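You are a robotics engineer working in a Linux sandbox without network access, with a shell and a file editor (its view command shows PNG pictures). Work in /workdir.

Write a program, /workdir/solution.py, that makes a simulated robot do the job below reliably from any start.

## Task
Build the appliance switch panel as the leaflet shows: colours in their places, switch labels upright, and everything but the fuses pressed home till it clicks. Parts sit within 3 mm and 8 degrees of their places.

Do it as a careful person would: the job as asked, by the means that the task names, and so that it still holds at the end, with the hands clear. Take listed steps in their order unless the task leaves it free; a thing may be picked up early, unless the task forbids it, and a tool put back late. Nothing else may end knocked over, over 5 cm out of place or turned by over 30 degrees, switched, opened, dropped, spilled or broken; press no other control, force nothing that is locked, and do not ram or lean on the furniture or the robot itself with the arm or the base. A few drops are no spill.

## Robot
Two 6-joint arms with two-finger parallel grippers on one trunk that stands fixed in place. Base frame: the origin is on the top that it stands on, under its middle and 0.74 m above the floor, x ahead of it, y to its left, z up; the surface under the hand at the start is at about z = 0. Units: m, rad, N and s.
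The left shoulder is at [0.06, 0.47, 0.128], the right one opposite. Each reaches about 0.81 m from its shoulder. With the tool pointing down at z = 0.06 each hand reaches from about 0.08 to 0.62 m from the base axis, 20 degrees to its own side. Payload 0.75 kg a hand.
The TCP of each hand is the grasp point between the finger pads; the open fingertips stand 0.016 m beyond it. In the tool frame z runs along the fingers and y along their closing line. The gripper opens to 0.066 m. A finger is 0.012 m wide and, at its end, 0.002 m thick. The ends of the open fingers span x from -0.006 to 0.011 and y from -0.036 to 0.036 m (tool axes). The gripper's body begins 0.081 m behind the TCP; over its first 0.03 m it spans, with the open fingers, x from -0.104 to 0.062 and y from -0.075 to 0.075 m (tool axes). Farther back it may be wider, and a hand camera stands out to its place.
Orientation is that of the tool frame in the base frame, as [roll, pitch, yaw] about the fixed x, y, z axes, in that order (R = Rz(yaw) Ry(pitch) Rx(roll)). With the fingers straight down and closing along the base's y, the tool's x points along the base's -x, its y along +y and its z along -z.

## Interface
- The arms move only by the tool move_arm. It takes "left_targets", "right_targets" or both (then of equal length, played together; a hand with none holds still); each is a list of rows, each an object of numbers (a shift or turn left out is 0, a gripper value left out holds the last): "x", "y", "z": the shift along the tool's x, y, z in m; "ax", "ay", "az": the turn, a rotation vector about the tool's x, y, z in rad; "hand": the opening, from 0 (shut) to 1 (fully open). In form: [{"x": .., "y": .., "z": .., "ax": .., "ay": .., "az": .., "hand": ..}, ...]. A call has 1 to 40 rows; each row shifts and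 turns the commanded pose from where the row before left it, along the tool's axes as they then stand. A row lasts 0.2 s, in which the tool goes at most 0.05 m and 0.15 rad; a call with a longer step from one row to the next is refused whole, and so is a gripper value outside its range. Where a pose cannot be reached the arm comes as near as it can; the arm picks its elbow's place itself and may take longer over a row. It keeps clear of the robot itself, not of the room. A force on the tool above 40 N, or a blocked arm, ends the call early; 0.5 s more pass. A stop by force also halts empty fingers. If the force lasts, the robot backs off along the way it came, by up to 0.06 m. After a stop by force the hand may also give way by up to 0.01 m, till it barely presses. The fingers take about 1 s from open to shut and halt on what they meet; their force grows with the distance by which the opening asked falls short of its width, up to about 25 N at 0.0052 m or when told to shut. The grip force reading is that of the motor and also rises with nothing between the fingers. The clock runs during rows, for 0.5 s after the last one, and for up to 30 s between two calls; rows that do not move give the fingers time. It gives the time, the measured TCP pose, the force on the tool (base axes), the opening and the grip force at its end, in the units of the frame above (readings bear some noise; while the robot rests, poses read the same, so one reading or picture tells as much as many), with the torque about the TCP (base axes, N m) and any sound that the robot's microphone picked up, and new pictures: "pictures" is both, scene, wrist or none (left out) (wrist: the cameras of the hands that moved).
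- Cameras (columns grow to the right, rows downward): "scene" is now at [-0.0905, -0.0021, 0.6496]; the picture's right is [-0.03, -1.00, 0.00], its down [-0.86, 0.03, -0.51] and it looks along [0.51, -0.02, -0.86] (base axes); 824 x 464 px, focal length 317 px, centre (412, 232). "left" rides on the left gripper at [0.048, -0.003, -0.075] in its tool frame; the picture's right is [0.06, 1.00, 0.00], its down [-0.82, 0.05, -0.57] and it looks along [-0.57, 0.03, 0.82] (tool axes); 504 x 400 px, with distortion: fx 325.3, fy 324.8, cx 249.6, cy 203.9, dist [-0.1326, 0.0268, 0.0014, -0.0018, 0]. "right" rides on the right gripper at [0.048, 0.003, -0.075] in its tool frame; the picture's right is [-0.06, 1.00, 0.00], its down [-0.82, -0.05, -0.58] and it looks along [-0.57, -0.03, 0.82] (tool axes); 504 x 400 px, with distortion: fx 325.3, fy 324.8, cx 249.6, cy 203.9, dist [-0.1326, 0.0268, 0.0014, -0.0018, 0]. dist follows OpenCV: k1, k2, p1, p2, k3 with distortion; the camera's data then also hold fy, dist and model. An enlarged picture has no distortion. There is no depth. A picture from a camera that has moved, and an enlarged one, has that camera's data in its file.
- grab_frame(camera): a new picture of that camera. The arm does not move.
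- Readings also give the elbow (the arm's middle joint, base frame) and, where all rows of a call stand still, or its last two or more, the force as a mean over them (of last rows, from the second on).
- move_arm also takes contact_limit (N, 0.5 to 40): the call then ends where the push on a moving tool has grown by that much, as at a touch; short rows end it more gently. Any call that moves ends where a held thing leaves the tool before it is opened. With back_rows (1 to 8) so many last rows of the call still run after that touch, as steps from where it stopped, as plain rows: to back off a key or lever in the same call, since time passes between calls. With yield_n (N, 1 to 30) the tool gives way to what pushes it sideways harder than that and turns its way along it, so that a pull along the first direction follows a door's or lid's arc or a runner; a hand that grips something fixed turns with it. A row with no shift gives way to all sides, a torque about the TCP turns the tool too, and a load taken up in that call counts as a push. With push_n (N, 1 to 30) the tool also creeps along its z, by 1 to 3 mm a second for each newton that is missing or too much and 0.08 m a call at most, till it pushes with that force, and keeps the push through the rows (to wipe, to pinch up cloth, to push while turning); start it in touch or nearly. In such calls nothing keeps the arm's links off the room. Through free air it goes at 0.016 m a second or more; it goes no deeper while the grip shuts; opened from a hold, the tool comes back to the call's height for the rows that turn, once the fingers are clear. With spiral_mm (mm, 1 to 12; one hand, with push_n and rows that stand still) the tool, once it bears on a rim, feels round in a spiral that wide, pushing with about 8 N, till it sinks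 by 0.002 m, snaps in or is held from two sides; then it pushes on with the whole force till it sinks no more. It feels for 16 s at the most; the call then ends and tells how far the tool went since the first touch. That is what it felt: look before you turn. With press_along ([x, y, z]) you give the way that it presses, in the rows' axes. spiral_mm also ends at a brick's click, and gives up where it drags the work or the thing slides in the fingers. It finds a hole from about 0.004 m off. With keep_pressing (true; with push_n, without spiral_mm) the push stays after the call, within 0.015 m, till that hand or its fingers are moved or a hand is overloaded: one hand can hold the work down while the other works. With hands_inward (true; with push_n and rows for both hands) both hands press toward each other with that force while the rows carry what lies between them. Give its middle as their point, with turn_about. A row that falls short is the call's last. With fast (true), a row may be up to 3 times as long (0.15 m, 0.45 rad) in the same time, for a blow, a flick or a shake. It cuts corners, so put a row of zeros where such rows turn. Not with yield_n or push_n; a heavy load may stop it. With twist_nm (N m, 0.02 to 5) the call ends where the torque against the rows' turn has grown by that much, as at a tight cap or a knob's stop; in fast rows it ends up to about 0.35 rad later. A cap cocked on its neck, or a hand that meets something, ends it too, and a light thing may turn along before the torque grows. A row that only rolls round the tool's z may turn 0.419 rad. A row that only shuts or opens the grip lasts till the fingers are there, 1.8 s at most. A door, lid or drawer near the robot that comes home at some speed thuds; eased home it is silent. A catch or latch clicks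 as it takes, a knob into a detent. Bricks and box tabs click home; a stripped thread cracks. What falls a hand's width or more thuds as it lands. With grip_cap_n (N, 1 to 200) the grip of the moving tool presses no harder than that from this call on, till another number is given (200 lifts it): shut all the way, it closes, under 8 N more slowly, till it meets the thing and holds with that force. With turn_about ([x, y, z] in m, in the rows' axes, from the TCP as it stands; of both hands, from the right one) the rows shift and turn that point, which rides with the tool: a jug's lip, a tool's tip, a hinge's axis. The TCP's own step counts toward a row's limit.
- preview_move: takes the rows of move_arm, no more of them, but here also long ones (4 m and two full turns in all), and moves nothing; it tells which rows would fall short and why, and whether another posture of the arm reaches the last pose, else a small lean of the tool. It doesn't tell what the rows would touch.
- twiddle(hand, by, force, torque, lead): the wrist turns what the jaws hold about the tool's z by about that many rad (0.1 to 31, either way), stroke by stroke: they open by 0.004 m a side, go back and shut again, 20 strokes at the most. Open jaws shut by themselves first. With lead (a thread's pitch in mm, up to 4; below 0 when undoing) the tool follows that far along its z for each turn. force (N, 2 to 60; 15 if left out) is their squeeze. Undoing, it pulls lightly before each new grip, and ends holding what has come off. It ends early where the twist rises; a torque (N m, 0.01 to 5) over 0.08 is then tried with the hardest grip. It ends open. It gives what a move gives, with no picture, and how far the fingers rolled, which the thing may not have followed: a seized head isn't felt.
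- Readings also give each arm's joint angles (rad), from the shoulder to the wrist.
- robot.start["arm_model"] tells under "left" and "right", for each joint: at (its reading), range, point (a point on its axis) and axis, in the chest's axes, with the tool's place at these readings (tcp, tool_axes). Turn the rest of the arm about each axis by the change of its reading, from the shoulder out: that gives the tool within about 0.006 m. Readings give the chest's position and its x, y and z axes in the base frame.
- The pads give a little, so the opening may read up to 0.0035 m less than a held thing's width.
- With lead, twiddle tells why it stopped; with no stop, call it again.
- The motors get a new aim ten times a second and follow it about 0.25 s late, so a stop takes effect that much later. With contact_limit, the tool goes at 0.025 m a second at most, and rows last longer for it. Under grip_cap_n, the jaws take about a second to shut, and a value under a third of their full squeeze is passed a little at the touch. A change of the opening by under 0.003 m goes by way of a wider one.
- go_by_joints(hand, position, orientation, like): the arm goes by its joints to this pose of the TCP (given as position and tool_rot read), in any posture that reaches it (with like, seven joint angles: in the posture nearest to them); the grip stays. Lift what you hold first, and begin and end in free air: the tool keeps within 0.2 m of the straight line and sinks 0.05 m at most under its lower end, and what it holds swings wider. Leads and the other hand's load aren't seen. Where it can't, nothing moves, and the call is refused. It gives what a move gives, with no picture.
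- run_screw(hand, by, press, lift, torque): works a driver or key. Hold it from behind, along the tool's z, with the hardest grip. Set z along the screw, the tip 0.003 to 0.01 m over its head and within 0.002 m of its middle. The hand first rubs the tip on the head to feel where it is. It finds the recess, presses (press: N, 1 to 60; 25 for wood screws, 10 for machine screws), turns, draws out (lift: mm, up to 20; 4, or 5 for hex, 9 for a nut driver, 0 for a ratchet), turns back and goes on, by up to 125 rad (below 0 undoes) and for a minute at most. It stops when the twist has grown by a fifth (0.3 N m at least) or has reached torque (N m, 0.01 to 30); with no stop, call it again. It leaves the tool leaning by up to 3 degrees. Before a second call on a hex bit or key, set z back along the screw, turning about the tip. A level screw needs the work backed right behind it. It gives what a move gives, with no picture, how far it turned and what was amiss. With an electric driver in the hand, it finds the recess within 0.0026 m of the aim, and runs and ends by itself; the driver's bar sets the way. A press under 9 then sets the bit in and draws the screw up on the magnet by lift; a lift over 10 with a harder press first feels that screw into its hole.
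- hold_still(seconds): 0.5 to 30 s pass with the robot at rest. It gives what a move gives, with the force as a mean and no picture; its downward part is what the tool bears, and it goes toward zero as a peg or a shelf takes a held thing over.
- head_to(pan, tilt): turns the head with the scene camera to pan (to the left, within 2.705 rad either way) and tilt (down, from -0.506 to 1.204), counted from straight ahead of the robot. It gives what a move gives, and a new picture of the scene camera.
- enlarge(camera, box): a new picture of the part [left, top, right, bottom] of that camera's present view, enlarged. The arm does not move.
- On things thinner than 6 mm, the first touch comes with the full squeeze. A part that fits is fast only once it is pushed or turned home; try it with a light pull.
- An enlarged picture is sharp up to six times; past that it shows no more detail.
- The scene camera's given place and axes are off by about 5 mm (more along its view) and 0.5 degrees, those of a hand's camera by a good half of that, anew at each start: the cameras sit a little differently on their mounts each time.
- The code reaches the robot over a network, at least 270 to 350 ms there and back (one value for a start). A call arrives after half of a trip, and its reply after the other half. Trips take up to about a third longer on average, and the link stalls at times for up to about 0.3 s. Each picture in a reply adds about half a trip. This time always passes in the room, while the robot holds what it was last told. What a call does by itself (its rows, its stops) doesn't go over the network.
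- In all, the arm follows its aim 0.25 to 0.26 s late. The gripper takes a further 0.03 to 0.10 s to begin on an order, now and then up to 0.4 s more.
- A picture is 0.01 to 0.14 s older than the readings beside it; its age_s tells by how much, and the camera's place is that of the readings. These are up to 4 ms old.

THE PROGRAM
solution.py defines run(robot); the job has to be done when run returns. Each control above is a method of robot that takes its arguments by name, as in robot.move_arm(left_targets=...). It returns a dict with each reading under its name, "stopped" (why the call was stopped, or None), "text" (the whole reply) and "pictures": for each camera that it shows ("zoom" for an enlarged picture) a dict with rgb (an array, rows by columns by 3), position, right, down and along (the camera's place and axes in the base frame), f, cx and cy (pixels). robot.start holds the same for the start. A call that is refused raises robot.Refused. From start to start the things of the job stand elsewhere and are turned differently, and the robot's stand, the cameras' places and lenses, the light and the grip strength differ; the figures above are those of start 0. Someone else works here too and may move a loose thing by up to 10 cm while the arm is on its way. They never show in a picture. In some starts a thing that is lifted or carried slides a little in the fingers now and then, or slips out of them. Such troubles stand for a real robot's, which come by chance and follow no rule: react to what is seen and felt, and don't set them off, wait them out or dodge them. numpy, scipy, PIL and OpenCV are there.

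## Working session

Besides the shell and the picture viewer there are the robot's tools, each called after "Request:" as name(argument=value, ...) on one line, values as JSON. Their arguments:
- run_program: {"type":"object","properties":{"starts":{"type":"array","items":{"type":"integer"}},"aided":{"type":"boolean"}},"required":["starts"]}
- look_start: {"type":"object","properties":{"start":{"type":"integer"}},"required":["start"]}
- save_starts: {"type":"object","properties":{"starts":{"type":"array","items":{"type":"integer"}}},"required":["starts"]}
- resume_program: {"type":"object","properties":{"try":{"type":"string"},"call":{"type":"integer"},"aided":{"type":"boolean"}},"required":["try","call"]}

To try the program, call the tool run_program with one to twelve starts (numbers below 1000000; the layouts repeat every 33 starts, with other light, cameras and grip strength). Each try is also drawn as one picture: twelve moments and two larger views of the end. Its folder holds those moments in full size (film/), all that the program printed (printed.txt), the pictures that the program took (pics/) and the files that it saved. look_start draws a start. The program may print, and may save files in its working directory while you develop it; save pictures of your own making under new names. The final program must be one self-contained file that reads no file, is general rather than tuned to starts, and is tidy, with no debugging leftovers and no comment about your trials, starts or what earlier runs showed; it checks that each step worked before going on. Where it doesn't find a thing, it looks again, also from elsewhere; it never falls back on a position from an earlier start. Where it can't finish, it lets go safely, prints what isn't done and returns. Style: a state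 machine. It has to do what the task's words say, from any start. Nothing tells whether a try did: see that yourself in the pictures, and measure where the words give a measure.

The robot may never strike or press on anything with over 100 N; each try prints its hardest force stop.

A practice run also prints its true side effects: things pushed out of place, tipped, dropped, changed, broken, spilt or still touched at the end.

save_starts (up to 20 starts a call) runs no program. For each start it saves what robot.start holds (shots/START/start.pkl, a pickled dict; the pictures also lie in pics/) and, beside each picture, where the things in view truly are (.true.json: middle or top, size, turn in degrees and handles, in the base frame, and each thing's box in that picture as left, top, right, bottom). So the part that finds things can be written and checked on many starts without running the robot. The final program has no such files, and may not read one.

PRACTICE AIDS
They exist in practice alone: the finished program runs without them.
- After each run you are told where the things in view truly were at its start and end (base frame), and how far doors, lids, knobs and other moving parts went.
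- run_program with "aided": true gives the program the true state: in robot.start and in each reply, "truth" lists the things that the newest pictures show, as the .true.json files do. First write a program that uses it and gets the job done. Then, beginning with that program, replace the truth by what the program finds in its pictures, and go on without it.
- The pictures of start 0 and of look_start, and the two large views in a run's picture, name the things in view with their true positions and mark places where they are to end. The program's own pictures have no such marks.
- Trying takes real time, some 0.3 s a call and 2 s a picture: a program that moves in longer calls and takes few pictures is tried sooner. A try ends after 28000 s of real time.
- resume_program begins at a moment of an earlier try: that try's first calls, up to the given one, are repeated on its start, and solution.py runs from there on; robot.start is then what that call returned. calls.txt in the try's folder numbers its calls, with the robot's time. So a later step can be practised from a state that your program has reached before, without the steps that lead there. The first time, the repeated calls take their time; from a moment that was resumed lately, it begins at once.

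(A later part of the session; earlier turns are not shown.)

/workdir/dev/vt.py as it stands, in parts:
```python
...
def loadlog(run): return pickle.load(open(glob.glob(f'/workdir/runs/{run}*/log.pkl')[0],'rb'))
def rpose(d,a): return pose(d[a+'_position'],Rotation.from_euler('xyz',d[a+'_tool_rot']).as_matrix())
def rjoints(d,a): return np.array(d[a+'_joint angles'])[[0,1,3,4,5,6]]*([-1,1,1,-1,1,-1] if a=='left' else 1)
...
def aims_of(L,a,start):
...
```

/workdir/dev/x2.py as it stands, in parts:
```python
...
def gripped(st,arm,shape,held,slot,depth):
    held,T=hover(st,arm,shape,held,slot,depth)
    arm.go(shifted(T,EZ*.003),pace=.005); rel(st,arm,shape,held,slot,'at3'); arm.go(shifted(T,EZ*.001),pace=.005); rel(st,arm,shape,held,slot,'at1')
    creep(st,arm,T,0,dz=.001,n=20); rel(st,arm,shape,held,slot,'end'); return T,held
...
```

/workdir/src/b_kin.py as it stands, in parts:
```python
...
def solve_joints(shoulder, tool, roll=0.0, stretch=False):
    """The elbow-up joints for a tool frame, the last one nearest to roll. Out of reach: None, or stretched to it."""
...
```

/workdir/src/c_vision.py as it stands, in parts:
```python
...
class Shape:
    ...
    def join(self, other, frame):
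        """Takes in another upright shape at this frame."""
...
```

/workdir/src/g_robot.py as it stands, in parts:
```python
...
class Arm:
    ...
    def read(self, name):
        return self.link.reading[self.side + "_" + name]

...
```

```bash
cd /workdir && awk '/^\[299\]/,/^\[385\]/' runs/011_start10/log.txt | cut -c1-150; echo ......; awk '/^\[505\]/,/^\[584\]/' runs/011_start10/log.txt | cut -c1-150
```

```text
[299] survey > plan 16 parts, missing [], clutter [[667.0, -648.0], [723.0, 556.0]] 
[299] plan > approach == green switch -> green switch for place 3 | left tilt 29 yaw -148>-90 open 47 cost 1.7 at [270. 326.  -1.] 
[302]   fit switch green 0.81 [-0.74 -1.81  1.27 -0.03  0.29  0.16]
[303]   fit switch green 0.78 [ 0.25  0.08 -0.29  0.07 -0.23  0.41]
[303] approach > grasp  
[306]   held True 0.77 [-1.86  0.29  1.05 -0.18 -1.4  -0.21]
[306] grasp > align opening 30.9 
[308]   rel 0.77 0.89 [-3.04  2.82 43.73  0.49  0.85 -0.08] F [-0.  1.  1.]
[309]   rel 0.76 0.89 [-0.98  0.51 26.75  0.9   0.22 -0.08] F [ 0. -0.  1.]
[310]   rel 0.77 0.88 [ 0.06 -0.49 27.23 -0.25 -0.01 -0.21] F [  4. -10.  -0.]
[311]   held True 0.73 [ 1.31  0.3  -1.21 -0.62  2.01  0.14]
[311]   rel 0.73 0.85 [ 1.69  2.26 21.42  2.01 -0.76  0.47] F [ 0. -1.  0.]
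[312]   held True 0.80 [-1.43 -0.28  1.15  0.53 -2.23 -0.12]
[312]   rel 0.80 0.88 [-0.04 -3.83 29.22 -2.91  0.24 -0.07] F [ 3. -9.  0.]
[313]   rel 0.78 0.87 [ 0.03 -0.27 25.02  0.47  0.02 -0.09] F [-4.  9. -1.]
[313] align > insert  
[314]   rel 0.74 0.83 [ 0.15  0.03 18.47  0.26 -0.21  0.16] F [ 2. -6. -0.]
[315]   held True 0.65 [-0.49 -0.05  0.14  0.07 -1.73  0.09]
[315]   rel 0.65 0.86 [-0.32 -0.64  8.54 -2.16  0.1  -0.01] F [  3. -11.   0.]
[316]   held True 0.55 [ 0.85 -0.06 -0.42 -0.06  1.97 -0.42]
[316]   rel 0.55 0.82 [0.06 0.67 4.56 1.5  0.44 0.58] F [-4.  8. -2.]
[316] insert > align  
[317]   held True 0.80 [-0.89  0.18  0.69 -0.07 -0.94  0.34]
[317]   rel 0.80 0.88 [-0.36 -1.33 32.27 -0.92  0.04 -0.16] F [-0. -0. -2.]
[318]   rel 0.81 0.87 [ 0.54 -1.04 30.29 -0.42  0.14  0.23] F [-3.  8. -1.]
[319]   rel 0.73 0.86 [ 1.16  0.84 20.71  0.97 -0.11  0.06] F [ 0. -1.  2.]
[320]   rel 0.78 0.88 [-0.76  1.66 25.77  0.66 -0.15  0.18] F [ 4. -7. -1.]
[321]   held True 0.78 [ 0.72  0.07 -0.69 -0.22  1.18  0.01]
[321]   rel 0.78 0.87 [-1.84  1.08 25.34  1.06 -0.21  0.13] F [  4. -10.   0.]
[322]   rel 0.74 0.86 [ 0.75 -1.25 24.96 -0.02 -0.06  0.09] F [  4. -10.   1.]
[322] align > insert  
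[323]   rel 0.73 0.86 [ 1.19 -1.   21.46 -0.69 -0.14 -0.04] F [ 1. -7. -0.]
[323] insert > align  
[324]   held True 0.79 [-1.45 -0.21  1.15  0.48 -2.34 -0.04]
[324]   rel 0.79 0.88 [ 1.13 -2.34 35.16 -2.58  0.41 -0.29] F [-4.  8. -2.]
[325]   rel 0.79 0.88 [ 1.55  0.51 31.15 -0.37  0.16 -0.1 ] F [-0.  3.  0.]
[326]   rel 0.72 0.84 [ 1.65  1.2  21.4   1.43 -0.38  0.02] F [-3. 10. -2.]
[327]    !! heard: snap
[327]   rel 0.74 0.87 [-1.07  1.   21.45  0.36 -0.03 -0.27] F [  4. -11.   0.]
[328]   rel 0.78 0.88 [ 2.43 -2.05 34.3  -1.4  -0.03  0.2 ] F [-1.  2. -3.]
[329]   rel 0.78 0.88 [ 3.58  0.19 30.48 -0.66 -0.46  0.31] F [-0.  4. -0.]
[329] align > insert  
[330]   held True 0.73 [ 1.45  0.06 -1.38 -0.29  2.13  0.06]
[330]   rel 0.73 0.86 [ 2.22  0.15 21.73  1.73 -0.61  0.11] F [-3.  9.  5.]
[330] insert > align  
[331]   held True 0.77 [-1.41 -0.41  0.94  0.68 -2.43 -0.12]
[331]   rel 0.77 0.88 [-1.94 -2.51 28.98 -2.2   0.67 -0.36] F [  3. -10.   0.]
[332]   rel 0.73 0.87 [-1.46  1.44 22.27  1.33  0.1   0.05] F [-3.  9. -2.]
[333]   rel 0.78 0.88 [-1.06 -0.86 25.43 -0.29 -0.01 -0.31] F [  4. -11.   0.]
[334]   rel 0.79 0.88 [ 0.87 -1.34 31.2  -1.11 -0.35 -0.01] F [  4. -12.   1.]
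[335]   rel 0.77 0.89 [-1.09  0.72 27.65  0.23  0.13  0.09] F [-3.  8. -2.]
[335] align > insert  
[336]   rel 0.73 0.85 [-0.45  0.12 13.47  0.67 -0.06  0.26] F [ 2. -2.  2.]
[337]   rel 0.70 0.86 [-0.24 -0.58 13.04  0.06 -0.08  0.23] F [ 2. -6.  2.]
[337] insert > align  
[338]   rel 0.80 0.89 [-1.26 -1.8  31.23 -0.92  0.23  0.4 ] F [-0.  0. -3.]
[339]   held True 0.78 [ 1.29  0.24 -1.16 -0.51  1.95  0.13]
[339]   rel 0.78 0.87 [ 0.74  2.14 25.88  2.21 -0.6   0.4 ] F [-4. 10. -2.]
[340]   rel 0.75 0.87 [-1.23  0.39 25.78  0.1  -0.25  0.08] F [  4. -11.  -0.]
[341]   rel 0.76 0.87 [ 0.18  0.79 26.27  0.02 -0.24  0.1 ] F [ 3. -8.  0.]
[341] align > insert  
[342]   rel 0.73 0.87 [ 0.43  0.52 18.4   0.25  0.34  0.19] F [-1.  3.  3.]
[343]   rel 0.71 0.85 [ 0.15 -0.24 13.46 -1.34  0.65  0.18] F [ 2. -5. -0.]
[343] insert > align  
[344]   held True 0.80 [-0.81 -0.1   0.75  0.31 -0.86  0.05]
[344]   rel 0.80 0.89 [ 1.16 -1.18 29.68 -0.7   0.66  0.03] F [-2.  6. -1.]
[345]   rel 0.77 0.87 [ 0.57  0.22 27.12  0.52  0.41  0.11] F [-4. 10. -2.]
[346]   held True 0.77 [ 1.    0.27 -0.89 -0.49  1.59  0.2 ]
[346]   rel 0.77 0.86 [ 0.93  0.78 24.61  1.7  -0.52 -0.01] F [  5. -10.  -0.]
[347]   held True 0.79 [-1.05 -0.27  0.9   0.49 -1.63 -0.19]
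[347]   rel 0.79 0.88 [-0.48 -2.48 25.91 -1.73  0.32  0.06] F [  4. -10.   0.]
[348]   held True 0.79 [ 1.14  0.29 -1.   -0.51  1.78  0.21]
[348]   rel 0.79 0.87 [-0.39  0.33 24.12  1.71 -0.36 -0.15] F [-3. 10. -1.]
[349]   held True 0.80 [-1.14 -0.23  1.05  0.44 -1.71 -0.18]
[349]   rel 0.80 0.88 [-1.08 -2.36 25.97 -1.58  0.47  0.1 ] F [  4. -10.   0.]
[349] align > insert  
[350]   rel 0.74 0.85 [ 0.09 -0.38 18.84  0.13  0.26 -0.14] F [0. 0. 1.]
[351]   rel 0.73 0.84 [ 0.21 -0.91 17.24  0.22 -0.   -0.12] F [ 2. -5.  3.]
[351] insert > align  
[352]   rel 0.78 0.88 [ 2.08  0.4  33.51 -0.85  0.01  0.09] F [ 0.  1. -2.]
[353]   rel 0.77 0.87 [ 1.52  0.57 27.09  0.61  0.02  0.06] F [-4. 10. -0.]
[354]   rel 0.74 0.85 [ 0.85  0.67 22.08  0.76  0.1   0.24] F [  4. -10.   0.]
[354] align > insert  
[355]   rel 0.76 0.85 [ 0.22 -0.17 19.72 -0.46 -0.01 -0.11] F [  4. -12.   1.]
[355] insert > align  
[356]   rel 0.80 0.88 [-0.89 -1.21 31.12 -1.12 -0.09 -0.02] F [-4.  8. -1.]
[357]   rel 0.76 0.88 [-0.87  0.22 27.84 -0.04 -0.11 -0.24] F [-4.  9. -2.]
[358]   rel 0.80 0.87 [ 0.92 -3.06 26.52 -0.61 -0.35 -0.  ] F [ 1. -2.  2.]
[359]   rel 0.74 0.86 [-1.59  1.42 21.33  0.96  0.07  0.03] F [0. 1. 4.]
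[360]   rel 0.77 0.89 [-1.45 -0.24 28.46 -0.49  0.5  -0.08] F [ 2. -7. -0.]
[361]   rel 0.75 0.88 [-1.68  0.94 24.38  0.44  0.12  0.01] F [-2.  8. -1.]
[361] align > insert  
[362]   rel 0.72 0.84 [ 0.1  -0.11 14.62  0.62 -0.34  0.17] F [ 1. -3.  1.]
[363]   rel 0.73 0.85 [ 0.36  0.27 15.58  1.07 -0.2   0.24] F [ 2. -4.  2.]
[363] insert > put_aside  
[363] put_aside > set_down  
[366] set_down > withdraw  
[368] withdraw > survey  
[375] survey > plan 16 parts, missing [], clutter [[665.0, -645.0], [724.0, 556.0]] 
[375] plan > approach == yellow switch -> yellow switch for place 4 | right tilt -10 yaw 46>90 open 47 cost 0.5 at [93. 28.  2.] 
[378]   fit switch yellow 0.78 [-2.48 -1.49 -0.38  0.1   0.23 -0.17]
[379]   fit switch yellow 0.71 [ 0.27  0.3   0.14  0.31 -0.03  0.21]
[379] approach > grasp  
[382] grasp > withdraw opening 47.2 
[384] withdraw > survey  
[391] survey > plan 16 parts, missing [], clutter [[665.0, -645.0], [724.0, 556.0]] 
[391] plan > approach == green switch -> green switch for place 3 | right tilt 5 yaw 89>90 open 47 cost 0.0 at [146.  76.  -1.] 
[394]   fit switch green 0.79 [-3.82 -0.36  1.5   0.58  0.2   0.06]
[395]   fit switch green 0.76 [ 0.13  0.09  0.33  0.42  0.16 -0.31]
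[395] approach > grasp  
[400]   held True 0.73 [-1.2   0.04  0.39 -0.09 -0.58 -0.21]
[400] grasp > align opening 30.8 
[401]   rel 0.74 0.84 [ 0.71  1.73 47.16 -0.04 -0.25  0.35] F [0. 1. 1.]
[402]   rel 0.75 0.81 [-0.38 -0.42 30.8  -0.28 -0.29 -0.07] F [-0. -0.  2.]
[403]   rel 0.74 0.79 [-0.5  -0.47 26.14  0.02 -0.07 -0.13] F [1. 0. 2.]
[404]   rel 0.74 0.79 [-0.71  0.54 24.4   0.13  0.13 -0.06] F [-3. -3. -1.]
[405]   rel 0.74 0.77 [ 0.06 -0.49 24.72  0.17  0.3  -0.07] F [-2. -2. -1.]
[405] align > insert  
[406]   rel 0.70 0.78 [ 0.19  1.14 17.43  0.82 -0.05  0.  ] F [-0. -0.  2.]
[407]   rel 0.73 0.78 [ 0.69  0.22 10.79 -1.11 -0.73 -0.35] F [-3. -1.  3.]
[408]   rel 0.66 0.76 [ 0.35  0.43  2.8  -0.15  0.17 -0.54] F [-0. -1.  2.]
[408] insert > release  
[409] release > press  
[410]    !! heard: snap
[413] press > inspect  
[415] inspect > audit share 0.73 [-0.03  0.01  0.27  0.33  0.02  0.1 ] 
[415] audit > survey  
[422] survey > plan 15 parts, missing [], clutter [[665.0, -645.0], [724.0, 556.0]] 
[422] plan > approach == yellow switch -> yellow switch for place 4 | right tilt 20 yaw -134>-90 open 47 cost 1.1 at [93. 28.  2.] 
[425]   fit switch yellow 0.80 [-2.84 -1.69 -1.35 -0.08  1.06  0.17]
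[426]   fit switch yellow 0.79 [-0.13 -0.36  0.15 -0.32  0.52  0.1 ]
[426] approach > grasp  
[431]   held True 0.74 [-1.03 -0.4   1.71  0.44 -0.29  0.06]
[431] grasp > align opening 30.8 
[433]   rel 0.69 0.84 [-2.42  1.97 44.42  1.02  0.36 -0.1 ] F [-0.  0.  2.]
[434]   rel 0.71 0.83 [ 0.43 -1.51 32.33  0.23 -0.15 -0.22] F [1. 0. 1.]
[435]   rel 0.73 0.81 [ 1.25 -1.72 25.39 -0.61 -0.12 -0.26] F [-0.  0.  1.]
[436]   rel 0.73 0.80 [ 1.19  0.42 24.95  0.23 -0.19  0.07] F [ 3.  4. -1.]
[437]   rel 0.73 0.81 [-0.65  0.04 24.94  0.07 -0.07 -0.4 ] F [ 0. -0.  0.]
[437] align > insert  
[438]   rel 0.74 0.81 [ 0.41  1.54 21.31  0.81 -0.5   0.48] F [-1.  1. 14.]
[438] insert > align  
[439]   rel 0.71 0.80 [ 0.45  0.38 32.93 -0.81  0.33 -0.1 ] F [-1. -0. -3.]
[440]   rel 0.72 0.78 [ 0.52  0.26 27.65 -0.32  0.3   0.  ] F [ 2.  4. -1.]
[441]   rel 0.73 0.80 [ 0.47  0.13 25.53  0.11 -0.04 -0.01] F [3. 4. 0.]
[441] align > insert  
[442]   held True 0.72 [ 1.04  0.3  -0.3  -0.55  1.41 -0.21]
[442]   rel 0.72 0.81 [ 0.14  0.4  17.04  1.45 -0.72  0.33] F [-0. -0.  2.]
[443]   rel 0.71 0.79 [-0.16  0.05  9.44  0.12  0.04 -0.08] F [-2. -4. -1.]
[444]   held True 0.48 [ 0.   -0.06  0.22  0.03  0.31 -0.17]
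[444]   rel 0.48 0.76 [ 0.12 -0.08  1.05  0.27 -0.01  0.01] F [-0.  1.  2.]
[444] insert > release  
[445] release > press  
[447]   bear [ 0.26 -0.48  0.02] give 0.61 F [1. 2. 0.]
[448]   bear [-0.13 -0.32 -0.01] give 0.60 F [2. 3. 0.]
[449]   bear [-0.1 -0.2 -0.1] give 0.60 F [1. 3. 2.]
[450]    !! heard: snap
[450]   bear [ 0.13 -0.19 -0.6 ] give 0.60 F [1. 1. 1.]
[453] press > inspect  
[455] inspect > audit share 0.73 [ 0.09 -0.4   0.37 -1.03 -0.3  -0.48] 
[455] audit > survey  
[462] survey > plan 14 parts, missing [], clutter [[665.0, -645.0], [725.0, 556.0]] 
[462] plan > approach == orange barrel -> orange barrel for place 1 | left tilt 25 yaw -45>-60 open 36 cost 0.7 at [485.  48.  -1.] 
[464]   fit barrel orange 0.83 [-0.78  0.17 -0.48 -0.17 -0.04  0.6 ]
[465]   fit barrel orange 0.82 [ 0.15 -0.28  0.06 -0.06 -0.08  1.06]
[465] approach > grasp  
[469]   held True 0.81 [ 0.31 -0.06  0.07  0.13 -0.08 -0.06]
[469] grasp > align opening 19.8 
[470]   rel 0.80 0.85 [-1.17 -2.3  42.95 -0.12 -0.25 -0.  ] F [ 4. -9.  2.]
[471]   rel 0.81 0.85 [-0.56  1.46 32.49 -0.09  0.16 -0.16] F [ 4. -9.  1.]
[472]   rel 0.81 0.85 [ 1.06  2.59 24.08  0.6   0.08  0.3 ] F [-2.  6. -0.]
[473]   rel 0.83 0.85 [-0.2   1.11 23.87  0.1  -0.07  0.03] F [ 2. -5. -2.]
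[474]   rel 0.83 0.85 [-0.55  0.73 24.61  0.05 -0.11 -0.01] F [-4.  8. -2.]
[475]   rel 0.82 0.85 [ 0.06 -0.55 26.46 -0.01 -0.12  0.  ] F [-3.  7. -1.]
[475] align > insert  
[476]   rel 0.83 0.85 [ 0.55 -1.17 19.74  0.05 -0.02  0.  ] F [-0.  0.  8.]
[476] insert > align  
[477]   rel 0.80 0.85 [ 0.25 -0.76 32.87  0.43  0.48  0.12] F [ 0. -1. -2.]
[478]   rel 0.81 0.85 [ 0.32 -1.25 28.23  0.04 -0.31 -0.04] F [ 4. -9.  1.]
[479]   rel 0.82 0.85 [-0.68 -0.37 25.68 -0.13 -0.01 -0.08] F [  4. -10.   0.]
[480]   rel 0.82 0.85 [-0.42 -0.02 24.87 -0.14  0.14  0.15] F [-4.  8. -1.]
[480] align > insert  
[481]   rel 0.71 0.84 [ 0.34 -0.06 14.2   0.24  0.22  0.07] F [-0.  1.  1.]
[482]   rel 0.65 0.82 [0.06 0.51 9.6  0.29 0.24 0.21] F [ 4. -8.  0.]
[483]   rel 0.61 0.81 [-0.15 -0.29  6.51 -0.37  0.06  0.11] F [ 4. -8. -0.]
[483] insert > align  
[484]   rel 0.81 0.85 [ 0.43 -0.86 35.55 -0.92 -0.32  0.14] F [ 3. -3. -1.]
[485]   rel 0.81 0.84 [ 1.91  0.33 27.67  0.28  0.17  0.07] F [-4.  8. -2.]
[486]   rel 0.82 0.85 [ 0.94  1.15 25.48 -0.01  0.08  0.03] F [ 4. -9. -0.]
[487]   rel 0.82 0.85 [ 0.91  0.11 25.43 -0.07  0.07 -0.  ] F [-3.  8. -2.]
[487] align > insert  
[488]   rel 0.72 0.85 [-0.22 -0.   16.51  0.37  0.37 -0.09] F [ 0. -1.  1.]
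[489]   rel 0.66 0.83 [ 0.17 -0.44 11.54 -0.01  0.11  0.25] F [ 3. -6.  1.]
[490]   rel 0.63 0.80 [ 0.25 -0.16  0.96  0.16  0.1   0.11] F [-2.  2.  4.]
[490] insert > release  
[491] release > press  
[493]    !! heard: snap
[493]   bear [ 0.15  0.02 -1.09] give 2.22 F [-4.  8.  3.]
[496] press > inspect  
[498] inspect > audit share 0.87 [-0.07  0.14 -0.06  0.12  0.1   0.07] 
[498] audit > survey  
[505] survey > plan 13 parts, missing [], clutter [[665.0, -644.0], [723.0, 556.0]] 
[505] plan > approach == blue barrel -> blue barrel for place 2 | right tilt 10 yaw 45>60 open 36 cost 0.0 at [439. -33.  -2.] 
[507]   fit barrel blue 0.76 [-2.97  0.62  0.56  0.03 -0.15  1.02]
[508]   fit barrel blue 0.76 [ 0.06 -0.19  0.69  0.22 -0.01  0.5 ]
[508] approach > grasp  
[511] grasp > withdraw opening 35.7 
[513] withdraw > survey  
[520] survey > plan 13 parts, missing [], clutter [[665.0, -644.0], [722.0, 556.0]] 
[520] plan > approach == green barrel -> green barrel for place 3 | left tilt 35 yaw -30>-75 open 36 cost 1.9 at [512. 258.  -2.] 
[522]   fit barrel green 0.81 [-2.23 -1.21 -0.34 -0.12  0.05  0.9 ]
[523]   fit barrel green 0.80 [ 0.26 -0.34  0.13 -0.1  -0.05  0.16]
[523] approach > grasp  
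[528]   held True 0.82 [ 2.53  0.72 -0.85 -1.11  0.46  0.78]
[528] grasp > align opening 19.8 
[530]   rel 0.82 0.83 [-3.   -0.64 38.8   0.25 -0.44 -0.03] F [-2.  4.  0.]
[531]   rel 0.79 0.83 [ 0.87 -0.39 27.71  0.47  0.28  0.26] F [ 1. -3.  2.]
[532]   rel 0.78 0.84 [ 0.72  0.41 30.68 -0.29 -0.06  0.23] F [  5. -10.  -0.]
[533]   rel 0.80 0.83 [-1.18  0.1  25.31 -0.36 -0.02 -0.06] F [-0.  1.  1.]
[534]   rel 0.81 0.83 [-0.98 -0.94 27.67 -0.34 -0.06 -0.22] F [-5.  9. -2.]
[535]   rel 0.78 0.83 [-0.12 -0.73 26.99  0.38  0.02 -0.29] F [-4.  8. -1.]
[535] align > insert  
[536]   held True 0.79 [ 0.93  0.26 -0.57 -0.29  1.61  0.23]
[536]   rel 0.79 0.81 [ 0.29 -0.24 19.84  1.28 -0.09 -0.37] F [ 4. -7.  2.]
[536] insert > align  
[537]   rel 0.82 0.84 [ 0.76 -1.97 29.8  -1.42 -0.14  0.2 ] F [  5. -10.   0.]
[538]   rel 0.77 0.83 [ 1.26 -2.24 28.03  0.03  0.31  0.2 ] F [-4.  8. -2.]
[539]   rel 0.80 0.83 [-0.18  0.43 23.4  -0.04 -0.35  0.23] F [  5. -10.   0.]
[539] align > insert  
[540]   rel 0.71 0.81 [-0.06  0.46 14.91 -0.97 -0.29 -0.27] F [-1. -0. -0.]
[541]   rel 0.67 0.80 [-0.05  0.39 12.39 -1.33 -0.55 -0.28] F [-3.  5.  0.]
[541] insert > align  
[542]   held True 0.80 [-1.12 -0.24  0.72  0.33 -2.27 -0.21]
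[542]   rel 0.80 0.84 [ 1.12 -0.82 33.51 -2.64 -0.77 -0.48] F [-5.  9. -2.]
[543]   rel 0.78 0.83 [ 1.02  1.43 31.13 -0.01 -0.4   0.02] F [-4.  9. -2.]
[544]   rel 0.79 0.83 [ 1.56 -1.88 27.55 -0.68 -0.44 -0.04] F [-4.  8. -0.]
[545]   rel 0.80 0.81 [ 0.22  0.49 22.2   0.16  0.22 -0.08] F [ 2. -3.  1.]
[545] align > insert  
[546]   rel 0.81 0.83 [ 0.68 -0.33 23.63 -0.42 -0.09 -0.17] F [-2.  5. -2.]
[546] insert > align  
[547]   rel 0.75 0.83 [-0.23  0.33 30.72  0.2   0.09  0.05] F [-2.  6. -1.]
[548]   rel 0.77 0.82 [-0.16  0.5  25.38  0.44 -0.07  0.15] F [  5. -10.   1.]
[549]   rel 0.79 0.82 [-1.59  0.83 25.87  0.1  -0.14 -0.22] F [  6. -11.   1.]
< truncated lines 244-710 >
...ve 0.83 F [-2. -0.  8.]
[659] press > inspect  
[661] inspect > audit share 0.79 [-0.1   0.21  0.47  0.69  0.05  0.02] 
[661] audit > survey  
[668] survey > plan 11 parts, missing [('barrel', 'green')], clutter [[665.0, -644.0], [168.0, 98.0], [722.0, 556.0]] 
[668] plan > approach == blue barrel -> blue barrel for place 2 | right tilt 10 yaw 14>60 open 36 cost 0.1 at [440. -34.  -3.] 
[671]   fit barrel blue 0.78 [-4.37  0.56  1.98 -0.    0.14  2.86]
[672]   fit barrel blue 0.76 [ 0.03 -0.19 -0.16  0.11  0.03  1.04]
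[672] approach > grasp  
[677]   held True 0.72 [ 1.03  0.05  0.91 -0.07  0.08  0.01]
[677] grasp > align opening 20.4 
[678]   rel 0.70 0.79 [ 1.42 -0.6  48.32  0.35  0.21 -0.16] F [1. 1. 2.]
[679]   rel 0.63 0.78 [-1.08 -0.2  32.23 -0.03 -0.16  0.07] F [1. 1. 2.]
[680]   rel 0.67 0.81 [-1.   -0.31 26.86 -0.52  0.03 -0.02] F [0. 1. 2.]
[681]   rel 0.66 0.82 [ 0.9  -0.2  24.97 -0.07 -0.23  0.09] F [1. 1. 2.]
[682]   rel 0.66 0.81 [ 0.54 -0.37 24.41  0.02 -0.12  0.19] F [1. 1. 2.]
[682] align > insert  
[683]   rel 0.65 0.78 [ 0.35  0.55 18.69  0.73 -0.34 -0.18] F [ 1. -0.  2.]
[684]   rel 0.60 0.76 [-0.08  0.32  8.17 -0.97  0.42 -0.21] F [-1. -1.  2.]
[685]   held True 0.58 [ 0.1   0.06 -0.01 -0.18  0.16  0.03]
[685]   rel 0.58 0.75 [ 0.13  0.52  5.88 -0.    0.35  0.03] F [-0. -1.  5.]
[685] insert > align  
[686]   rel 0.67 0.82 [-0.38 -1.06 28.47 -0.2   0.35 -0.15] F [-1. -1. -3.]
[687]   rel 0.66 0.80 [-0.1   0.87 29.77  0.19  0.02 -0.14] F [ 4.  4. -0.]
[688]   rel 0.66 0.81 [-0.68  0.18 24.61 -0.09 -0.03  0.24] F [1. 0. 2.]
[688] align > insert  
[689]   held True 0.60 [-1.54  0.06  0.84 -0.74  0.53  0.13]
[689]   rel 0.60 0.78 [ 1.12  1.22 16.52 -0.1   1.04 -0.1 ] F [-0.  0.  2.]
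[690]   held True 0.56 [ 0.31 -0.16  1.34  0.11 -0.62 -0.02]
[690]   rel 0.56 0.76 [ 1.11  0.94  8.43  0.42 -0.35 -0.03] F [ 3.  5. -1.]
[691]   held True 0.57 [-0.6   0.03  0.64  0.07 -0.5  -0.01]
[691]   rel 0.57 0.77 [ 1.33  1.65  3.63  0.64 -0.62 -0.08] F [2. 1. 3.]
[691] insert > release  
[692] release > press  
[694]    !! heard: snap
[694]   bear [ 0.42  0.3  -0.89] give 1.06 F [-2. -3.  4.]
[697] press > inspect  
[699] inspect > audit share 0.73 [-0.1  -0.41  0.7  -0.01  0.29 -0.09] 
[699] audit > survey  
[706] survey > plan 10 parts, missing [('barrel', 'green')], clutter [[665.0, -644.0], [168.0, 98.0], [723.0, 556.0]] 
[706] plan > search  
[708]   fit cap black 0.90 [ 0.89  1.17 -0.41  0.01 -0.02  0.06]
[711]   fit switch cover white 0.92 [-0.12 -0.21  0.94 -0.    0.03 -0.  ]
[711]   fit cap black 0.81 [ 0.52  2.46 -0.08  0.    0.   -0.01]
[711]   fit fuse brown 0.84 [ 0.5  -0.74 -0.08  0.02  0.01 -0.33]
[711]   fit fuse brown 0.75 [ 0.37  0.35 -0.09 -0.   -0.04 -0.46]
[712]   fit cap black 0.93 [-1.69 -1.92  0.02  0.03  0.   -0.83]
[712]   fit fuse brown 0.59 [-1.48 -0.03 -0.09 -0.07  0.03  0.38]
[712]   fit fuse brown 0.82 [-1.11 -0.72 -0.07  0.02  0.   -0.13]
[712]   fit barrel green 0.28 [  5.5  -15.27  -0.14  -0.    -0.01  -0.11]
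[712]   fit barrel green 0.28 [  5.5  -15.27  -0.14  -0.    -0.01  -0.11]
[713]   fit barrel green 0.22 [-6.51 -7.22 -0.08  0.01  0.01 -0.05]
[713]   fit barrel green 0.22 [-6.51 -7.22 -0.08  0.01  0.01 -0.05]
[715]   fit fuse brown 0.76 [ 0.73 -1.7   0.13  0.02 -0.03 -0.42]
[715]   fit barrel green 0.38 [-9.04  9.38  0.1   0.01 -0.01 -0.19]
[715]   fit barrel green 0.38 [-9.04  9.38  0.1   0.01 -0.01 -0.19]
[718]   fit fuse cover white 0.85 [ 0.81 -3.17  0.53 -0.04 -0.07  0.09]
[718]   fit fuse brown 0.82 [ 1.9  -7.06 -0.11 -0.02 -0.07  0.68]
[719]   fit fuse cover white 0.77 [ 1.4   2.21  0.7   0.07 -0.12  0.25]
[719]   fit cap black 0.92 [ 4.5  -2.59 -0.41  0.   -0.01  0.15]
[719]   fit fuse red 0.79 [ 2.39 -3.94 -0.03  0.   -0.02 -0.03]
[719]   fit fuse black 0.73 [ 1.1   2.5  -0.04  0.01  0.01  0.02]
[720]   fit cap black 0.89 [-1.37 -1.38 -0.02 -0.01  0.02 -0.04]
[720]   fit fuse red 0.82 [-0.5   2.96 -0.04 -0.02 -0.05  0.4 ]
[720]   fit fuse None 0.79 [ 3.47 -1.01 -0.01 -0.01  0.01  0.05]
[721]   fit cap black 0.87 [-0.28 -0.85 -0.18  0.   -0.02 -7.09]
[721]   fit cap black 0.85 [ 0.11 -1.8  -0.05 -0.01 -0.01 -1.16]
[721]   fit fuse brown 0.00 [ 5.51 -8.    0.    0.   -0.01 -0.16]
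[723]   fit fuse cover white 0.88 [ 1.06 -3.63  0.07  0.09 -0.05  0.16]
[723]   fit cap black 0.72 [ 0.22 -9.76 -0.17  0.01  0.01  0.37]
[723]   fit fuse red 0.48 [-0.    0.65  0.07  0.    0.01  0.1 ]
[723]   fit fuse black 0.86 [-1.15  4.75  0.09 -0.   -0.02 -0.01]
[723]   fit barrel green 0.41 [ 2.66  1.2   0.02 -0.02  0.   -1.62]
[723]   fit fuse black 0.86 [ -0.18 -83.35   0.11  -0.    -0.01   0.03]
[723]   fit barrel green 0.41 [ 2.66  1.2   0.02 -0.02  0.   -1.62]
[723]   fit fuse black 0.86 [ -0.18 -83.35   0.11  -0.    -0.01   0.03]
[725]   fit fuse brown 0.00 [-28.82   4.2    0.01  -0.01   0.01   0.1 ]
[725]   fit fuse brown 0.00 [-28.82   4.2    0.01  -0.01   0.01   0.1 ]
[728]   fit fuse cover white 0.93 [-1.6   5.24  1.61 -0.07 -0.02 -0.06]
[728]   fit cap black 0.91 [-3.62 11.16 -0.09  0.01 -0.01 -0.31]
[729]   fit fuse cover white 0.82 [0.14 1.51 1.08 0.02 0.03 0.1 ]
[729]   fit cap black 0.92 [ 0.68  1.33 -0.2   0.01 -0.01 -3.24]
[729]   fit fuse None 0.00 [  1.8  -24.02  -0.     0.     0.     0.  ]
[729]   fit fuse None 0.00 [  1.8  -24.02  -0.     0.     0.     0.  ]
[730]   fit cap black 0.88 [-0.63 -0.08  0.35  0.02 -0.02  1.36]
[730]   fit cap black 0.90 [-0.06 -0.44 -0.35  0.03 -0.01  0.05]
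[731]   fit cap black 0.89 [-0.53  0.47 -0.2   0.04 -0.02 -0.57]
[731]   fit fuse black 0.00 [-17.83  34.22  -0.15   0.    -0.    -0.02]
[731]   fit fuse black 0.00 [-17.83  34.22  -0.15   0.    -0.    -0.02]
[733]   fit cap black 0.79 [-1.01 -7.88 -0.21  0.01  0.    0.71]
[733]   fit cap black 0.93 [-0.18 -7.11 -0.29  0.   -0.    0.07]
[735]   fit fuse None 0.00 [45.37  5.85  0.01 -0.   -0.    0.  ]
[735]   fit fuse None 0.00 [45.37  5.85  0.01 -0.   -0.    0.  ]
[736]   fit fuse black 0.19 [-35.    -7.37   0.     0.01   0.     0.01]
[736]   fit fuse black 0.19 [-35.    -7.37   0.     0.01   0.     0.01]
[738]   fit cap black 0.89 [ 1.2   8.48 -0.02  0.02 -0.04  2.23]
[739]   fit cap black 0.92 [ 0.51 -0.34 -0.37 -0.   -0.04 -1.35]
[740]   fit cap black 0.90 [-0.09  8.21 -0.17 -0.   -0.06  2.5 ]
[741]   fit fuse black 0.35 [26.42 18.61  0.02 -0.   -0.    0.02]
[741]   fit fuse black 0.35 [26.42 18.61  0.02 -0.   -0.    0.02]
[745]   fit fuse brown 0.00 [-5.97  1.06  0.   -0.   -0.    0.01]
[745]   fit fuse brown 0.00 [23.64  9.03 -0.02 -0.   -0.    0.16]
[745]   fit fuse brown 0.00 [-5.97  1.06  0.   -0.   -0.    0.01]
[745]   fit fuse brown 0.00 [23.64  9.03 -0.02 -0.   -0.    0.16]
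[746]   fit fuse brown 0.00 [20.48 13.42 -0.01 -0.03 -0.03 -0.29]
[746]   fit fuse brown 0.00 [ 25.85 -20.62   0.     0.01   0.     0.  ]
[746]   fit fuse brown 0.00 [20.48 13.42 -0.01 -0.03 -0.03 -0.29]
[746]   fit fuse brown 0.00 [ 25.85 -20.62   0.     0.01   0.     0.  ]
[749]   fit fuse black 0.14 [ 7.01  3.45  0.01 -0.    0.    0.08]
[749]   fit fuse black 0.14 [ 7.01  3.45  0.01 -0.    0.    0.08]
[750]   fit fuse black 0.48 [ 34.7  -15.57   0.03  -0.02  -0.02  -0.19]
[750]   fit fuse black 0.48 [ 34.7  -15.57   0.03  -0.02  -0.02  -0.19]
[751]   fit fuse black 0.56 [86.15 26.55 -0.02 -0.02 -0.01 -0.02]
[751]   fit fuse black 0.56 [86.15 26.55 -0.02 -0.02 -0.01 -0.02]
[753]   fit fuse black 0.51 [28.84  2.81  0.03 -0.04  0.06 -0.05]
[753]   fit fuse black 0.51 [28.84  2.81  0.03 -0.04  0.06 -0.05]
[755]   fit fuse black 0.15 [43.88  8.55  0.02 -0.   -0.    0.01]
[755]   fit fuse black 0.15 [43.88  8.55  0.02 -0.   -0.    0.01]
[756]   fit fuse brown 0.01 [ 16.95 -19.38   0.     0.01   0.     0.  ]
[756]   fit fuse brown 0.00 [ 1.48 11.94 -0.05  0.01  0.02 -0.75]
[756]   fit fuse brown 0.01 [ 16.95 -19.38   0.     0.01   0.     0.  ]
[756]   fit fuse brown 0.00 [ 1.48 11.94 -0.05  0.01  0.02 -0.75]
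[756] search > plan 9 parts, missing [('barrel', 'green'), ('fuse', 'red')], clutter [[665.0, -644.0], [168.0, 98.0], [723.0, 556.0]] (9s)
[756] plan > search  
[758]   fit fuse brown 0.00 [-33.63   1.48  -0.02   0.     0.    -0.  ]
[758]   fit fuse brown 0.00 [-33.63   1.48  -0.02   0.     0.    -0.  ]
[759]   fit cap black 0.92 [ 1.71 -1.15 -0.18 -0.   -0.02 -0.01]
[762]   fit switch cover white 0.96 [ 0.17  0.09  0.16 -0.01 -0.   -0.02]
[762]   fit cap black 0.84 [ 0.27  0.14 -0.02  0.01 -0.    0.05]
[762]   fit fuse brown 0.80 [ 1.64  0.01 -0.09  0.03  0.02 -0.43]
[762]   fit fuse brown 0.74 [ 0.56  2.28 -0.13  0.   -0.02 -0.4 ]
[763]   fit cap black 0.93 [-1.46 -2.04  0.04  0.01  0.01 -1.71]
[763]   fit fuse brown 0.68 [-1.1  -0.29 -0.13 -0.04  0.01 -2.54]
[763]   fit fuse brown 0.79 [-1.05 -0.61 -0.07  0.03  0.03  0.19]
[763]   fit barrel green 0.28 [  5.03 -15.12  -0.13   0.01   0.    -0.25]
[763]   fit fuse black 0.25 [-18.94 -23.34  -0.     0.    -0.    -0.03]
[763]   fit fuse brown 0.00 [13.65  1.24 -0.09  0.01  0.01 -0.25]
[763]   fit fuse black 0.00 [ 16.06 -16.73   0.01   0.    -0.01  -0.18]
[763]   fit barrel green 0.28 [  5.03 -15.12  -0.13   0.01   0.    -0.25]
[763]   fit fuse black 0.25 [-18.94 -23.34  -0.     0.    -0.    -0.03]
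[763]   fit fuse brown 0.00 [13.65  1.24 -0.09  0.01  0.01 -0.25]
[763]   fit fuse black 0.00 [ 16.06 -16.73   0.01   0.    -0.01  -0.18]
[764]   fit fuse None 0.62 [-0.6  -0.69 -0.01  0.    0.    0.73]
[764]   fit barrel green 0.23 [-7.43 -6.25 -0.1   0.   -0.01  0.03]
[764]   fit fuse brown 0.00 [ 8.88  2.68  0.    0.01  0.02 -0.04]
[764]   fit barrel green 0.23 [-7.43 -6.25 -0.1   0.   -0.01  0.03]
[764]   fit fuse brown 0.00 [ 8.88  2.68  0.    0.01  0.02 -0.04]
[766]   fit fuse brown 0.61 [ 1.1  -2.33  0.02  0.   -0.05 -0.68]
[766]   fit barrel green 0.38 [-9.15  9.31 -0.01  0.    0.01 -0.11]
[766]   fit barrel green 0.38 [-9.15  9.31 -0.01  0.    0.01 -0.11]
[769]   fit fuse cover white 0.89 [-1.14 -3.01 -0.3   0.04  0.06 -0.24]
[769]   fit fuse brown 0.83 [-0.11 -7.7  -0.07 -0.   -0.04 -0.31]
[770]   fit fuse cover white 0.77 [ 1.65  1.78 -0.11  0.02 -0.01  0.37]
[770]   fit cap black 0.94 [ 3.49 -2.65 -0.26  0.01 -0.01  0.3 ]
[770]   fit fuse black 0.70 [ 1.07  2.59 -0.04 -0.01  0.03  0.07]
[770]   fit fuse red 0.77 [-7.34 -2.69 -0.08 -0.01 -0.03  0.03]
[771]   fit cap black 0.90 [-1.46 -1.22 -0.02 -0.01  0.02 -0.07]
[771]   fit fuse None 0.84 [ 2.8  -0.6  -0.01  0.01 -0.   -0.14]
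[771]   fit fuse red 0.81 [-0.18  3.29 -0.03 -0.01 -0.05  0.33]
[772]   fit cap black 0.88 [ 0.   -0.79 -0.11 -0.   -0.01 -4.84]
[772]   fit cap black 0.87 [ 0.14 -1.43 -0.06 -0.01 -0.   -1.53]
[772]   fit fuse brown 0.00 [ 3.03 -4.08 -0.01  0.02 -0.03 -0.39]
[774]   fit fuse cover white 0.88 [-1.23  7.95 -0.69  0.21  0.05  0.1 ]
[774]   fit cap black 0.72 [-2.9  -5.8  -0.15  0.01  0.    0.21]
[774]   fit fuse black 0.87 [-2.84 10.26  0.05 -0.   -0.01  0.02]
[774]   fit fuse red 0.43 [-1.56  2.5   0.13  0.   -0.    0.11]
[774]   fit barrel green 0.39 [ 4.13  0.21 -0.16  0.    0.02  0.26]
[774]   fit fuse None 0.00 [ 44.62 -37.45   0.08   0.     0.     0.  ]
[774]   fit fuse black 0.87 [ -3.57 -66.46   0.06  -0.    -0.01   0.05]
[774]   fit fuse black 0.51 [ -1.67 -69.15  -0.08   0.    -0.01  -0.05]
[774]   fit barrel green 0.39 [ 4.13  0.21 -0.16  0.    0.02  0.26]
[774]   fit fuse None 0.00 [ 44.62 -37.45   0.08   0.     0.     0.  ]
[774]   fit fuse black 0.87 [ -3.57 -66.46   0.06  -0.    -0.01   0.05]
[774]   fit fuse black 0.51 [ -1.67 -69.15  -0.08   0.    -0.01  -0.05]
[776]   fit fuse brown 0.00 [-9.04  4.54  0.    0.    0.   -0.25]
[776]   fit fuse brown 0.00 [-9.04  4.54  0.    0.    0.   -0.25]
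[779]   fit fuse cover white 0.95 [ 2.18 -6.66  0.32 -0.11 -0.01 -0.03]
[779]   fit cap black 0.91 [-0.64  7.85 -0.04  0.02 -0.01 -0.27]
[780]   fit fuse cover white 0.81 [0.24 1.97 0.63 0.01 0.02 0.17]
[780]   fit cap black 0.90 [ 0.49  1.09 -0.36  0.02  0.    0.13]
[780]   fit fuse None 0.00 [  3.96 -23.09  -0.     0.     0.     0.  ]
[780]   fit fuse None 0.00 [  3.96 -23.09  -0.     0.     0.     0.  ]
[781]   fit cap black 0.86 [-0.62 -0.29  0.43  0.02 -0.02  1.68]
[781]   fit cap black 0.89 [-0.63  0.02 -0.2   0.03 -0.01 -0.  ]
[782]   fit cap black 0.89 [-0.38 -0.3   0.01  0.02 -0.   -0.65]
[782]   fit fuse brown 0.00 [-21.7   19.37   0.01   0.     0.     0.02]
[782]   fit fuse brown 0.00 [-21.7   19.37   0.01   0.     0.     0.02]
[784]   fit cap black 0.84 [  0.3  -12.88  -0.06  -0.    -0.    -0.24]
[784]   fit cap black 0.94 [ 0.44 -9.15 -0.2   0.    0.    0.05]
[786]   fit fuse brown 0.00 [53.56  4.43 -0.   -0.   -0.    0.13]
[786]   fit fuse None 0.00 [-16.08  11.42   0.    -0.    -0.    -0.02]
[786]   fit fuse brown 0.00 [53.56  4.43 -0.   -0.   -0.    0.13]
[786]   fit fuse None 0.00 [-16.08  11.42   0.    -0.    -0.    -0.02]
[787]   fit fuse black 0.23 [-36.8   -7.88   0.02   0.01   0.    -0.02]
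[787]   fit fuse black 0.23 [-36.8   -7.88   0.02   0.01   0.    -0.02]
[789]   fit cap black 0.90 [-0.58 13.89  0.13  0.01 -0.02  1.81]
[790]   fit cap black 0.93 [ 0.04 -1.33 -0.06  0.   -0.02 -0.27]
[791]   fit cap black 0.91 [-0.89 10.9  -0.32  0.01 -0.05  0.05]
[792]   fit fuse None 0.00 [-69.12 -12.57   0.01  -0.    -0.     0.02]
[792]   fit fuse None 0.00 [-69.12 -12.57   0.01  -0.    -0.     0.02]
[796]   fit fuse brown 0.00 [-5.51  1.56  0.03 -0.   -0.   -0.27]
[796]   fit fuse brown 0.00 [22.85  7.44 -0.03  0.01 -0.   -0.25]
[796]   fit fuse None 0.00 [10.14 24.79 -0.    0.    0.    0.  ]
[796]   fit fuse brown 0.00 [-5.51  1.56  0.03 -0.   -0.   -0.27]
[796]   fit fuse brown 0.00 [22.85  7.44 -0.03  0.01 -0.   -0.25]
[796]   fit fuse None 0.00 [10.14 24.79 -0.    0.    0.    0.  ]
[797]   fit fuse brown 0.00 [33.7  30.86 -0.01  0.06  0.05 -0.13]
[797]   fit fuse brown 0.00 [ 22.75 -21.31  -0.     0.01   0.     0.01]
[797]   fit fuse brown 0.00 [33.7  30.86 -0.01  0.06  0.05 -0.13]
[797]   fit fuse brown 0.00 [ 22.75 -21.31  -0.     0.01   0.     0.01]
[800]   fit fuse black 0.12 [-1.58 -5.08 -0.01 -0.    0.01 -0.04]
[800]   fit fuse black 0.12 [-1.58 -5.08 -0.01 -0.    0.01 -0.04]
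[801]   fit fuse brown 0.41 [27.51 -9.32 -0.03 -0.01 -0.01 -0.03]
[801]   fit fuse brown 0.41 [27.51 -9.32 -0.03 -0.01 -0.01 -0.03]
[802]   fit fuse black 0.54 [85.88 29.4  -0.06 -0.01 -0.   -0.03]
[802]   fit fuse black 0.54 [85.88 29.4  -0.06 -0.01 -0.   -0.03]
[804]   fit fuse black 0.68 [36.27 -4.53 -0.09  0.01 -0.01  0.35]
[804]   fit fuse black 0.68 [36.27 -4.53 -0.09  0.01 -0.01  0.35]
[806]   fit fuse black 0.16 [42.11  8.64 -0.01  0.   -0.    0.06]
[806]   fit fuse black 0.16 [42.11  8.64 -0.01  0.   -0.    0.06]
[807]   fit fuse brown 0.00 [ 20.96 -19.13   0.01   0.01   0.     0.  ]
[807]   fit fuse brown 0.00 [ 2.34 13.49 -0.06  0.03  0.04 -1.46]
[807]   fit fuse brown 0.00 [ 20.96 -19.13   0.01   0.01   0.     0.  ]
[807]   fit fuse brown 0.00 [ 2.34 13.49 -0.06  0.03  0.04 -1.46]
[807] search > plan 10 parts, missing [('barrel', 'green'), ('fuse', 'red')], clutter [[665.0, -644.0], [168.0, 98.0], [723.0, 556.0]] (10s)
[807] plan > finish  
[808] finish > None  
```

```bash
cd /workdir
cat > dev/j1.py <<'E'
exec(open('/workdir/dev/vt.py').read())
run,a,n0,n1=sys.argv[1],sys.argv[2],int(sys.argv[3]),int(sys.argv[4])
L=loadlog(run); st=pickle.load(open(f"/workdir/shots/{run.split('start')[1]}/start.pkl",'rb'))
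sh=np.array(st['arm_model'][a]['point'][1])+st['chest position']
A=aims_of(L,a,st); prev=None
for e,aim in zip(L,A):
    if a+'_targets' not in e['kw'] or e['call']!='move_arm': continue
    q=solve_joints(sh,rpose(e,a),rjoints(e,a)[5],True); c=solve_joints(sh,aim,q[5],True)
    if n0<=e['n']<=n1: print(e['n'],len(e['kw'][a+'_targets']),'dq',' '.join('%6.1f'%x for x in (q-prev)*1e3),' lag',' '.join('%6.1f'%x for x in (q-c)*1e3))
    prev=q
E
sed -i 's/        for r in e\[.kw.\].get(a+._targets.,\[\]):/        for r in (e["kw"].get(a+"_targets",[]) if e["call"]=="move_arm" else []):/' dev/vt.py
python3 dev/j1.py 011_start10 left 307 350 | head -50
```

```text
307 40 dq -911.1  810.2 -1511.8  209.3  -93.6 -2040.3  lag    9.9   -9.9   30.6   -0.6   -6.5   12.9
308 6 dq  -18.8   72.8  -48.8   17.7  -25.9  -37.5  lag    8.1   -4.1    2.4    7.0   13.8   -1.2
309 6 dq   -2.1    3.2   51.4    4.7  -61.4    9.9  lag    7.3   -0.5   10.7    0.2    7.0    0.9
310 3 dq    3.3  -18.3   39.2  -10.1  -38.9   16.0  lag    5.7   39.6    7.8   -1.0    6.1    9.1
311 3 dq    0.2   -1.6   23.3    6.2  -19.4   -6.2  lag    6.8   -7.1   29.4   -0.8  -12.7   12.3
312 4 dq    5.2  -33.2   51.6  -37.3  -57.0   27.9  lag    4.0   32.3   22.4    2.2   -2.8    6.2
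313 4 dq   -7.1   44.8  -89.3   37.1   89.2  -27.4  lag    6.3   -6.3   24.3    1.7   -2.2   11.7
314 6 dq   -0.1  -17.2   58.0   -3.0  -52.8    5.2  lag    5.3   32.5   17.6    8.0   -0.1    2.5
315 6 dq    2.4   -5.7   48.3  -15.3  -49.1   13.6  lag    3.5   32.3   28.0    0.5  -10.5    6.6
316 5 dq   -2.2   35.1  -63.2   16.2   55.5  -16.7  lag    8.8  -15.3   35.6   -6.6   -9.7   15.1
317 10 dq    1.6  -32.7  -23.7   -6.8   31.4    4.1  lag    3.0   38.8   18.4    2.9    2.4    2.1
318 4 dq   -0.5    9.5  -13.6    6.5   11.2  -10.6  lag    7.3  -10.4   27.5   -1.7   -8.3    9.2
319 4 dq   -0.8    8.7   12.0    4.8   -9.8    5.2  lag    7.7   -2.3   15.0    1.1   -2.1    5.2
320 4 dq   -0.3  -22.9   30.9   -7.3  -19.6    1.1  lag    6.7   33.4   19.1    6.6    1.5   -0.4
321 3 dq    0.4   -9.4   24.5  -10.0  -27.0    7.4  lag    1.4   25.8   33.5    7.5   -9.9   -2.8
322 3 dq    7.4   -1.9   11.0  -20.8  -22.8   20.0  lag    2.7   35.9   13.5    4.8    0.6    0.5
323 6 dq    2.3   -9.7   33.9  -10.5  -30.7   15.3  lag    4.9   29.5   15.0    0.5   -2.6    5.9
324 6 dq   -0.2    3.0  -55.3   11.1   59.5  -16.2  lag    5.6   -7.4   23.6    2.8   -3.5    5.7
325 4 dq   -5.5   28.2  -51.9   29.1   53.2  -22.4  lag    9.0  -15.4   42.0   -4.8  -17.0   12.5
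326 4 dq   -4.6   22.9  -17.0   17.0    8.0   -8.6  lag    7.9    0.0    8.7    5.7    5.7    8.1
327 4 dq    1.8  -25.4   54.1  -23.1  -43.3   16.7  lag    2.9   32.7   24.2    2.4   -3.4    8.3
328 4 dq    4.5   -3.1  -32.5    0.3   18.7  -10.2  lag    5.0   28.8   19.3    4.3    1.8    6.1
329 5 dq    0.3   -0.2   10.0    4.7   -1.9    3.2  lag   12.0  -22.2   44.7   -4.0  -19.8   15.1
330 8 dq   -2.2   15.9    0.1   -2.8  -10.9    5.3  lag   11.0  -19.6   14.2    4.5   -4.5    7.4
331 5 dq    1.4  -28.5   36.8  -25.5  -26.1   11.8  lag    5.2   37.3   13.4    2.3    0.6    6.4
332 3 dq   -8.4   37.6  -66.3   42.0   68.4  -33.5  lag    9.4  -13.4   41.0    1.3  -11.9    9.1
333 3 dq    2.5  -17.6   31.3  -14.3  -35.3   17.8  lag    5.3   36.8   19.0    1.8   -0.1   10.6
334 3 dq    0.7   -9.1   -0.2    7.1   -0.9   -7.9  lag    6.6   26.7   36.5    0.8  -14.9   14.0
335 4 dq   -1.1   11.6  -16.2    0.5   23.9   -5.4  lag   10.4  -17.1   37.5   -3.3   -9.4   15.4
336 7 dq   -1.5   11.6   26.1    2.6  -37.6    0.9  lag    8.8   -4.9    9.9    7.4    2.4    1.4
337 4 dq    1.9   -9.2   22.5   -9.0  -23.1   10.2  lag    6.1   38.0    3.8    4.2   12.8    5.3
338 8 dq   -0.9   -9.7  -41.9    2.3   45.2  -16.8  lag    2.6   33.8   41.7    6.4  -20.3    2.0
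339 4 dq    0.4   13.0  -11.1   10.0   16.3    1.2  lag    5.3  -11.5   35.6    1.3  -10.8    5.6
340 3 dq    6.2  -40.8   91.9  -40.9  -86.7   37.0  lag    3.6   31.9   28.6    1.9  -11.7    9.7
341 3 dq    2.8   -1.0    0.1   -1.4    1.6    2.9  lag    2.1   30.4   26.1    8.8   -8.0    4.9
342 6 dq    2.5   13.2    1.3   -8.1   -8.7    2.2  lag    3.6   -7.0    4.6    7.9    7.2   -2.1
343 6 dq    0.6   -1.7   20.1   -6.9  -19.5    8.0  lag    8.9   35.7    5.8    2.1   12.0    1.9
344 8 dq   -2.8   24.3 -109.6   29.3  105.0  -30.5  lag   11.2  -15.7   47.2   -2.0  -19.0   12.5
345 3 dq   -5.5   14.4  -24.8   19.0   23.7  -14.9  lag    8.7   -7.6   26.9    2.5   -4.5    6.5
346 3 dq   -1.0   -5.2   21.3    0.5  -22.9    8.6  lag    9.8   40.5   10.0    1.9    6.3    6.6
347 3 dq    2.6  -30.9   63.3  -23.5  -61.6   13.1  lag    3.1   35.5   16.0    8.7   -1.6    1.6
348 3 dq   -2.6   28.3  -55.7   15.8   55.1   -8.2  lag    9.1   -8.8   31.2   -2.3   -9.8   14.0
349 3 dq    2.7  -28.1   54.1  -18.3  -50.6    6.7  lag    1.6   36.3   12.4    7.7    3.3   -1.3
350 6 dq   -1.9   25.0  -30.6   17.3   27.7   -6.0  lag    8.1   -9.2   22.6   -0.3   -1.4    6.6
```

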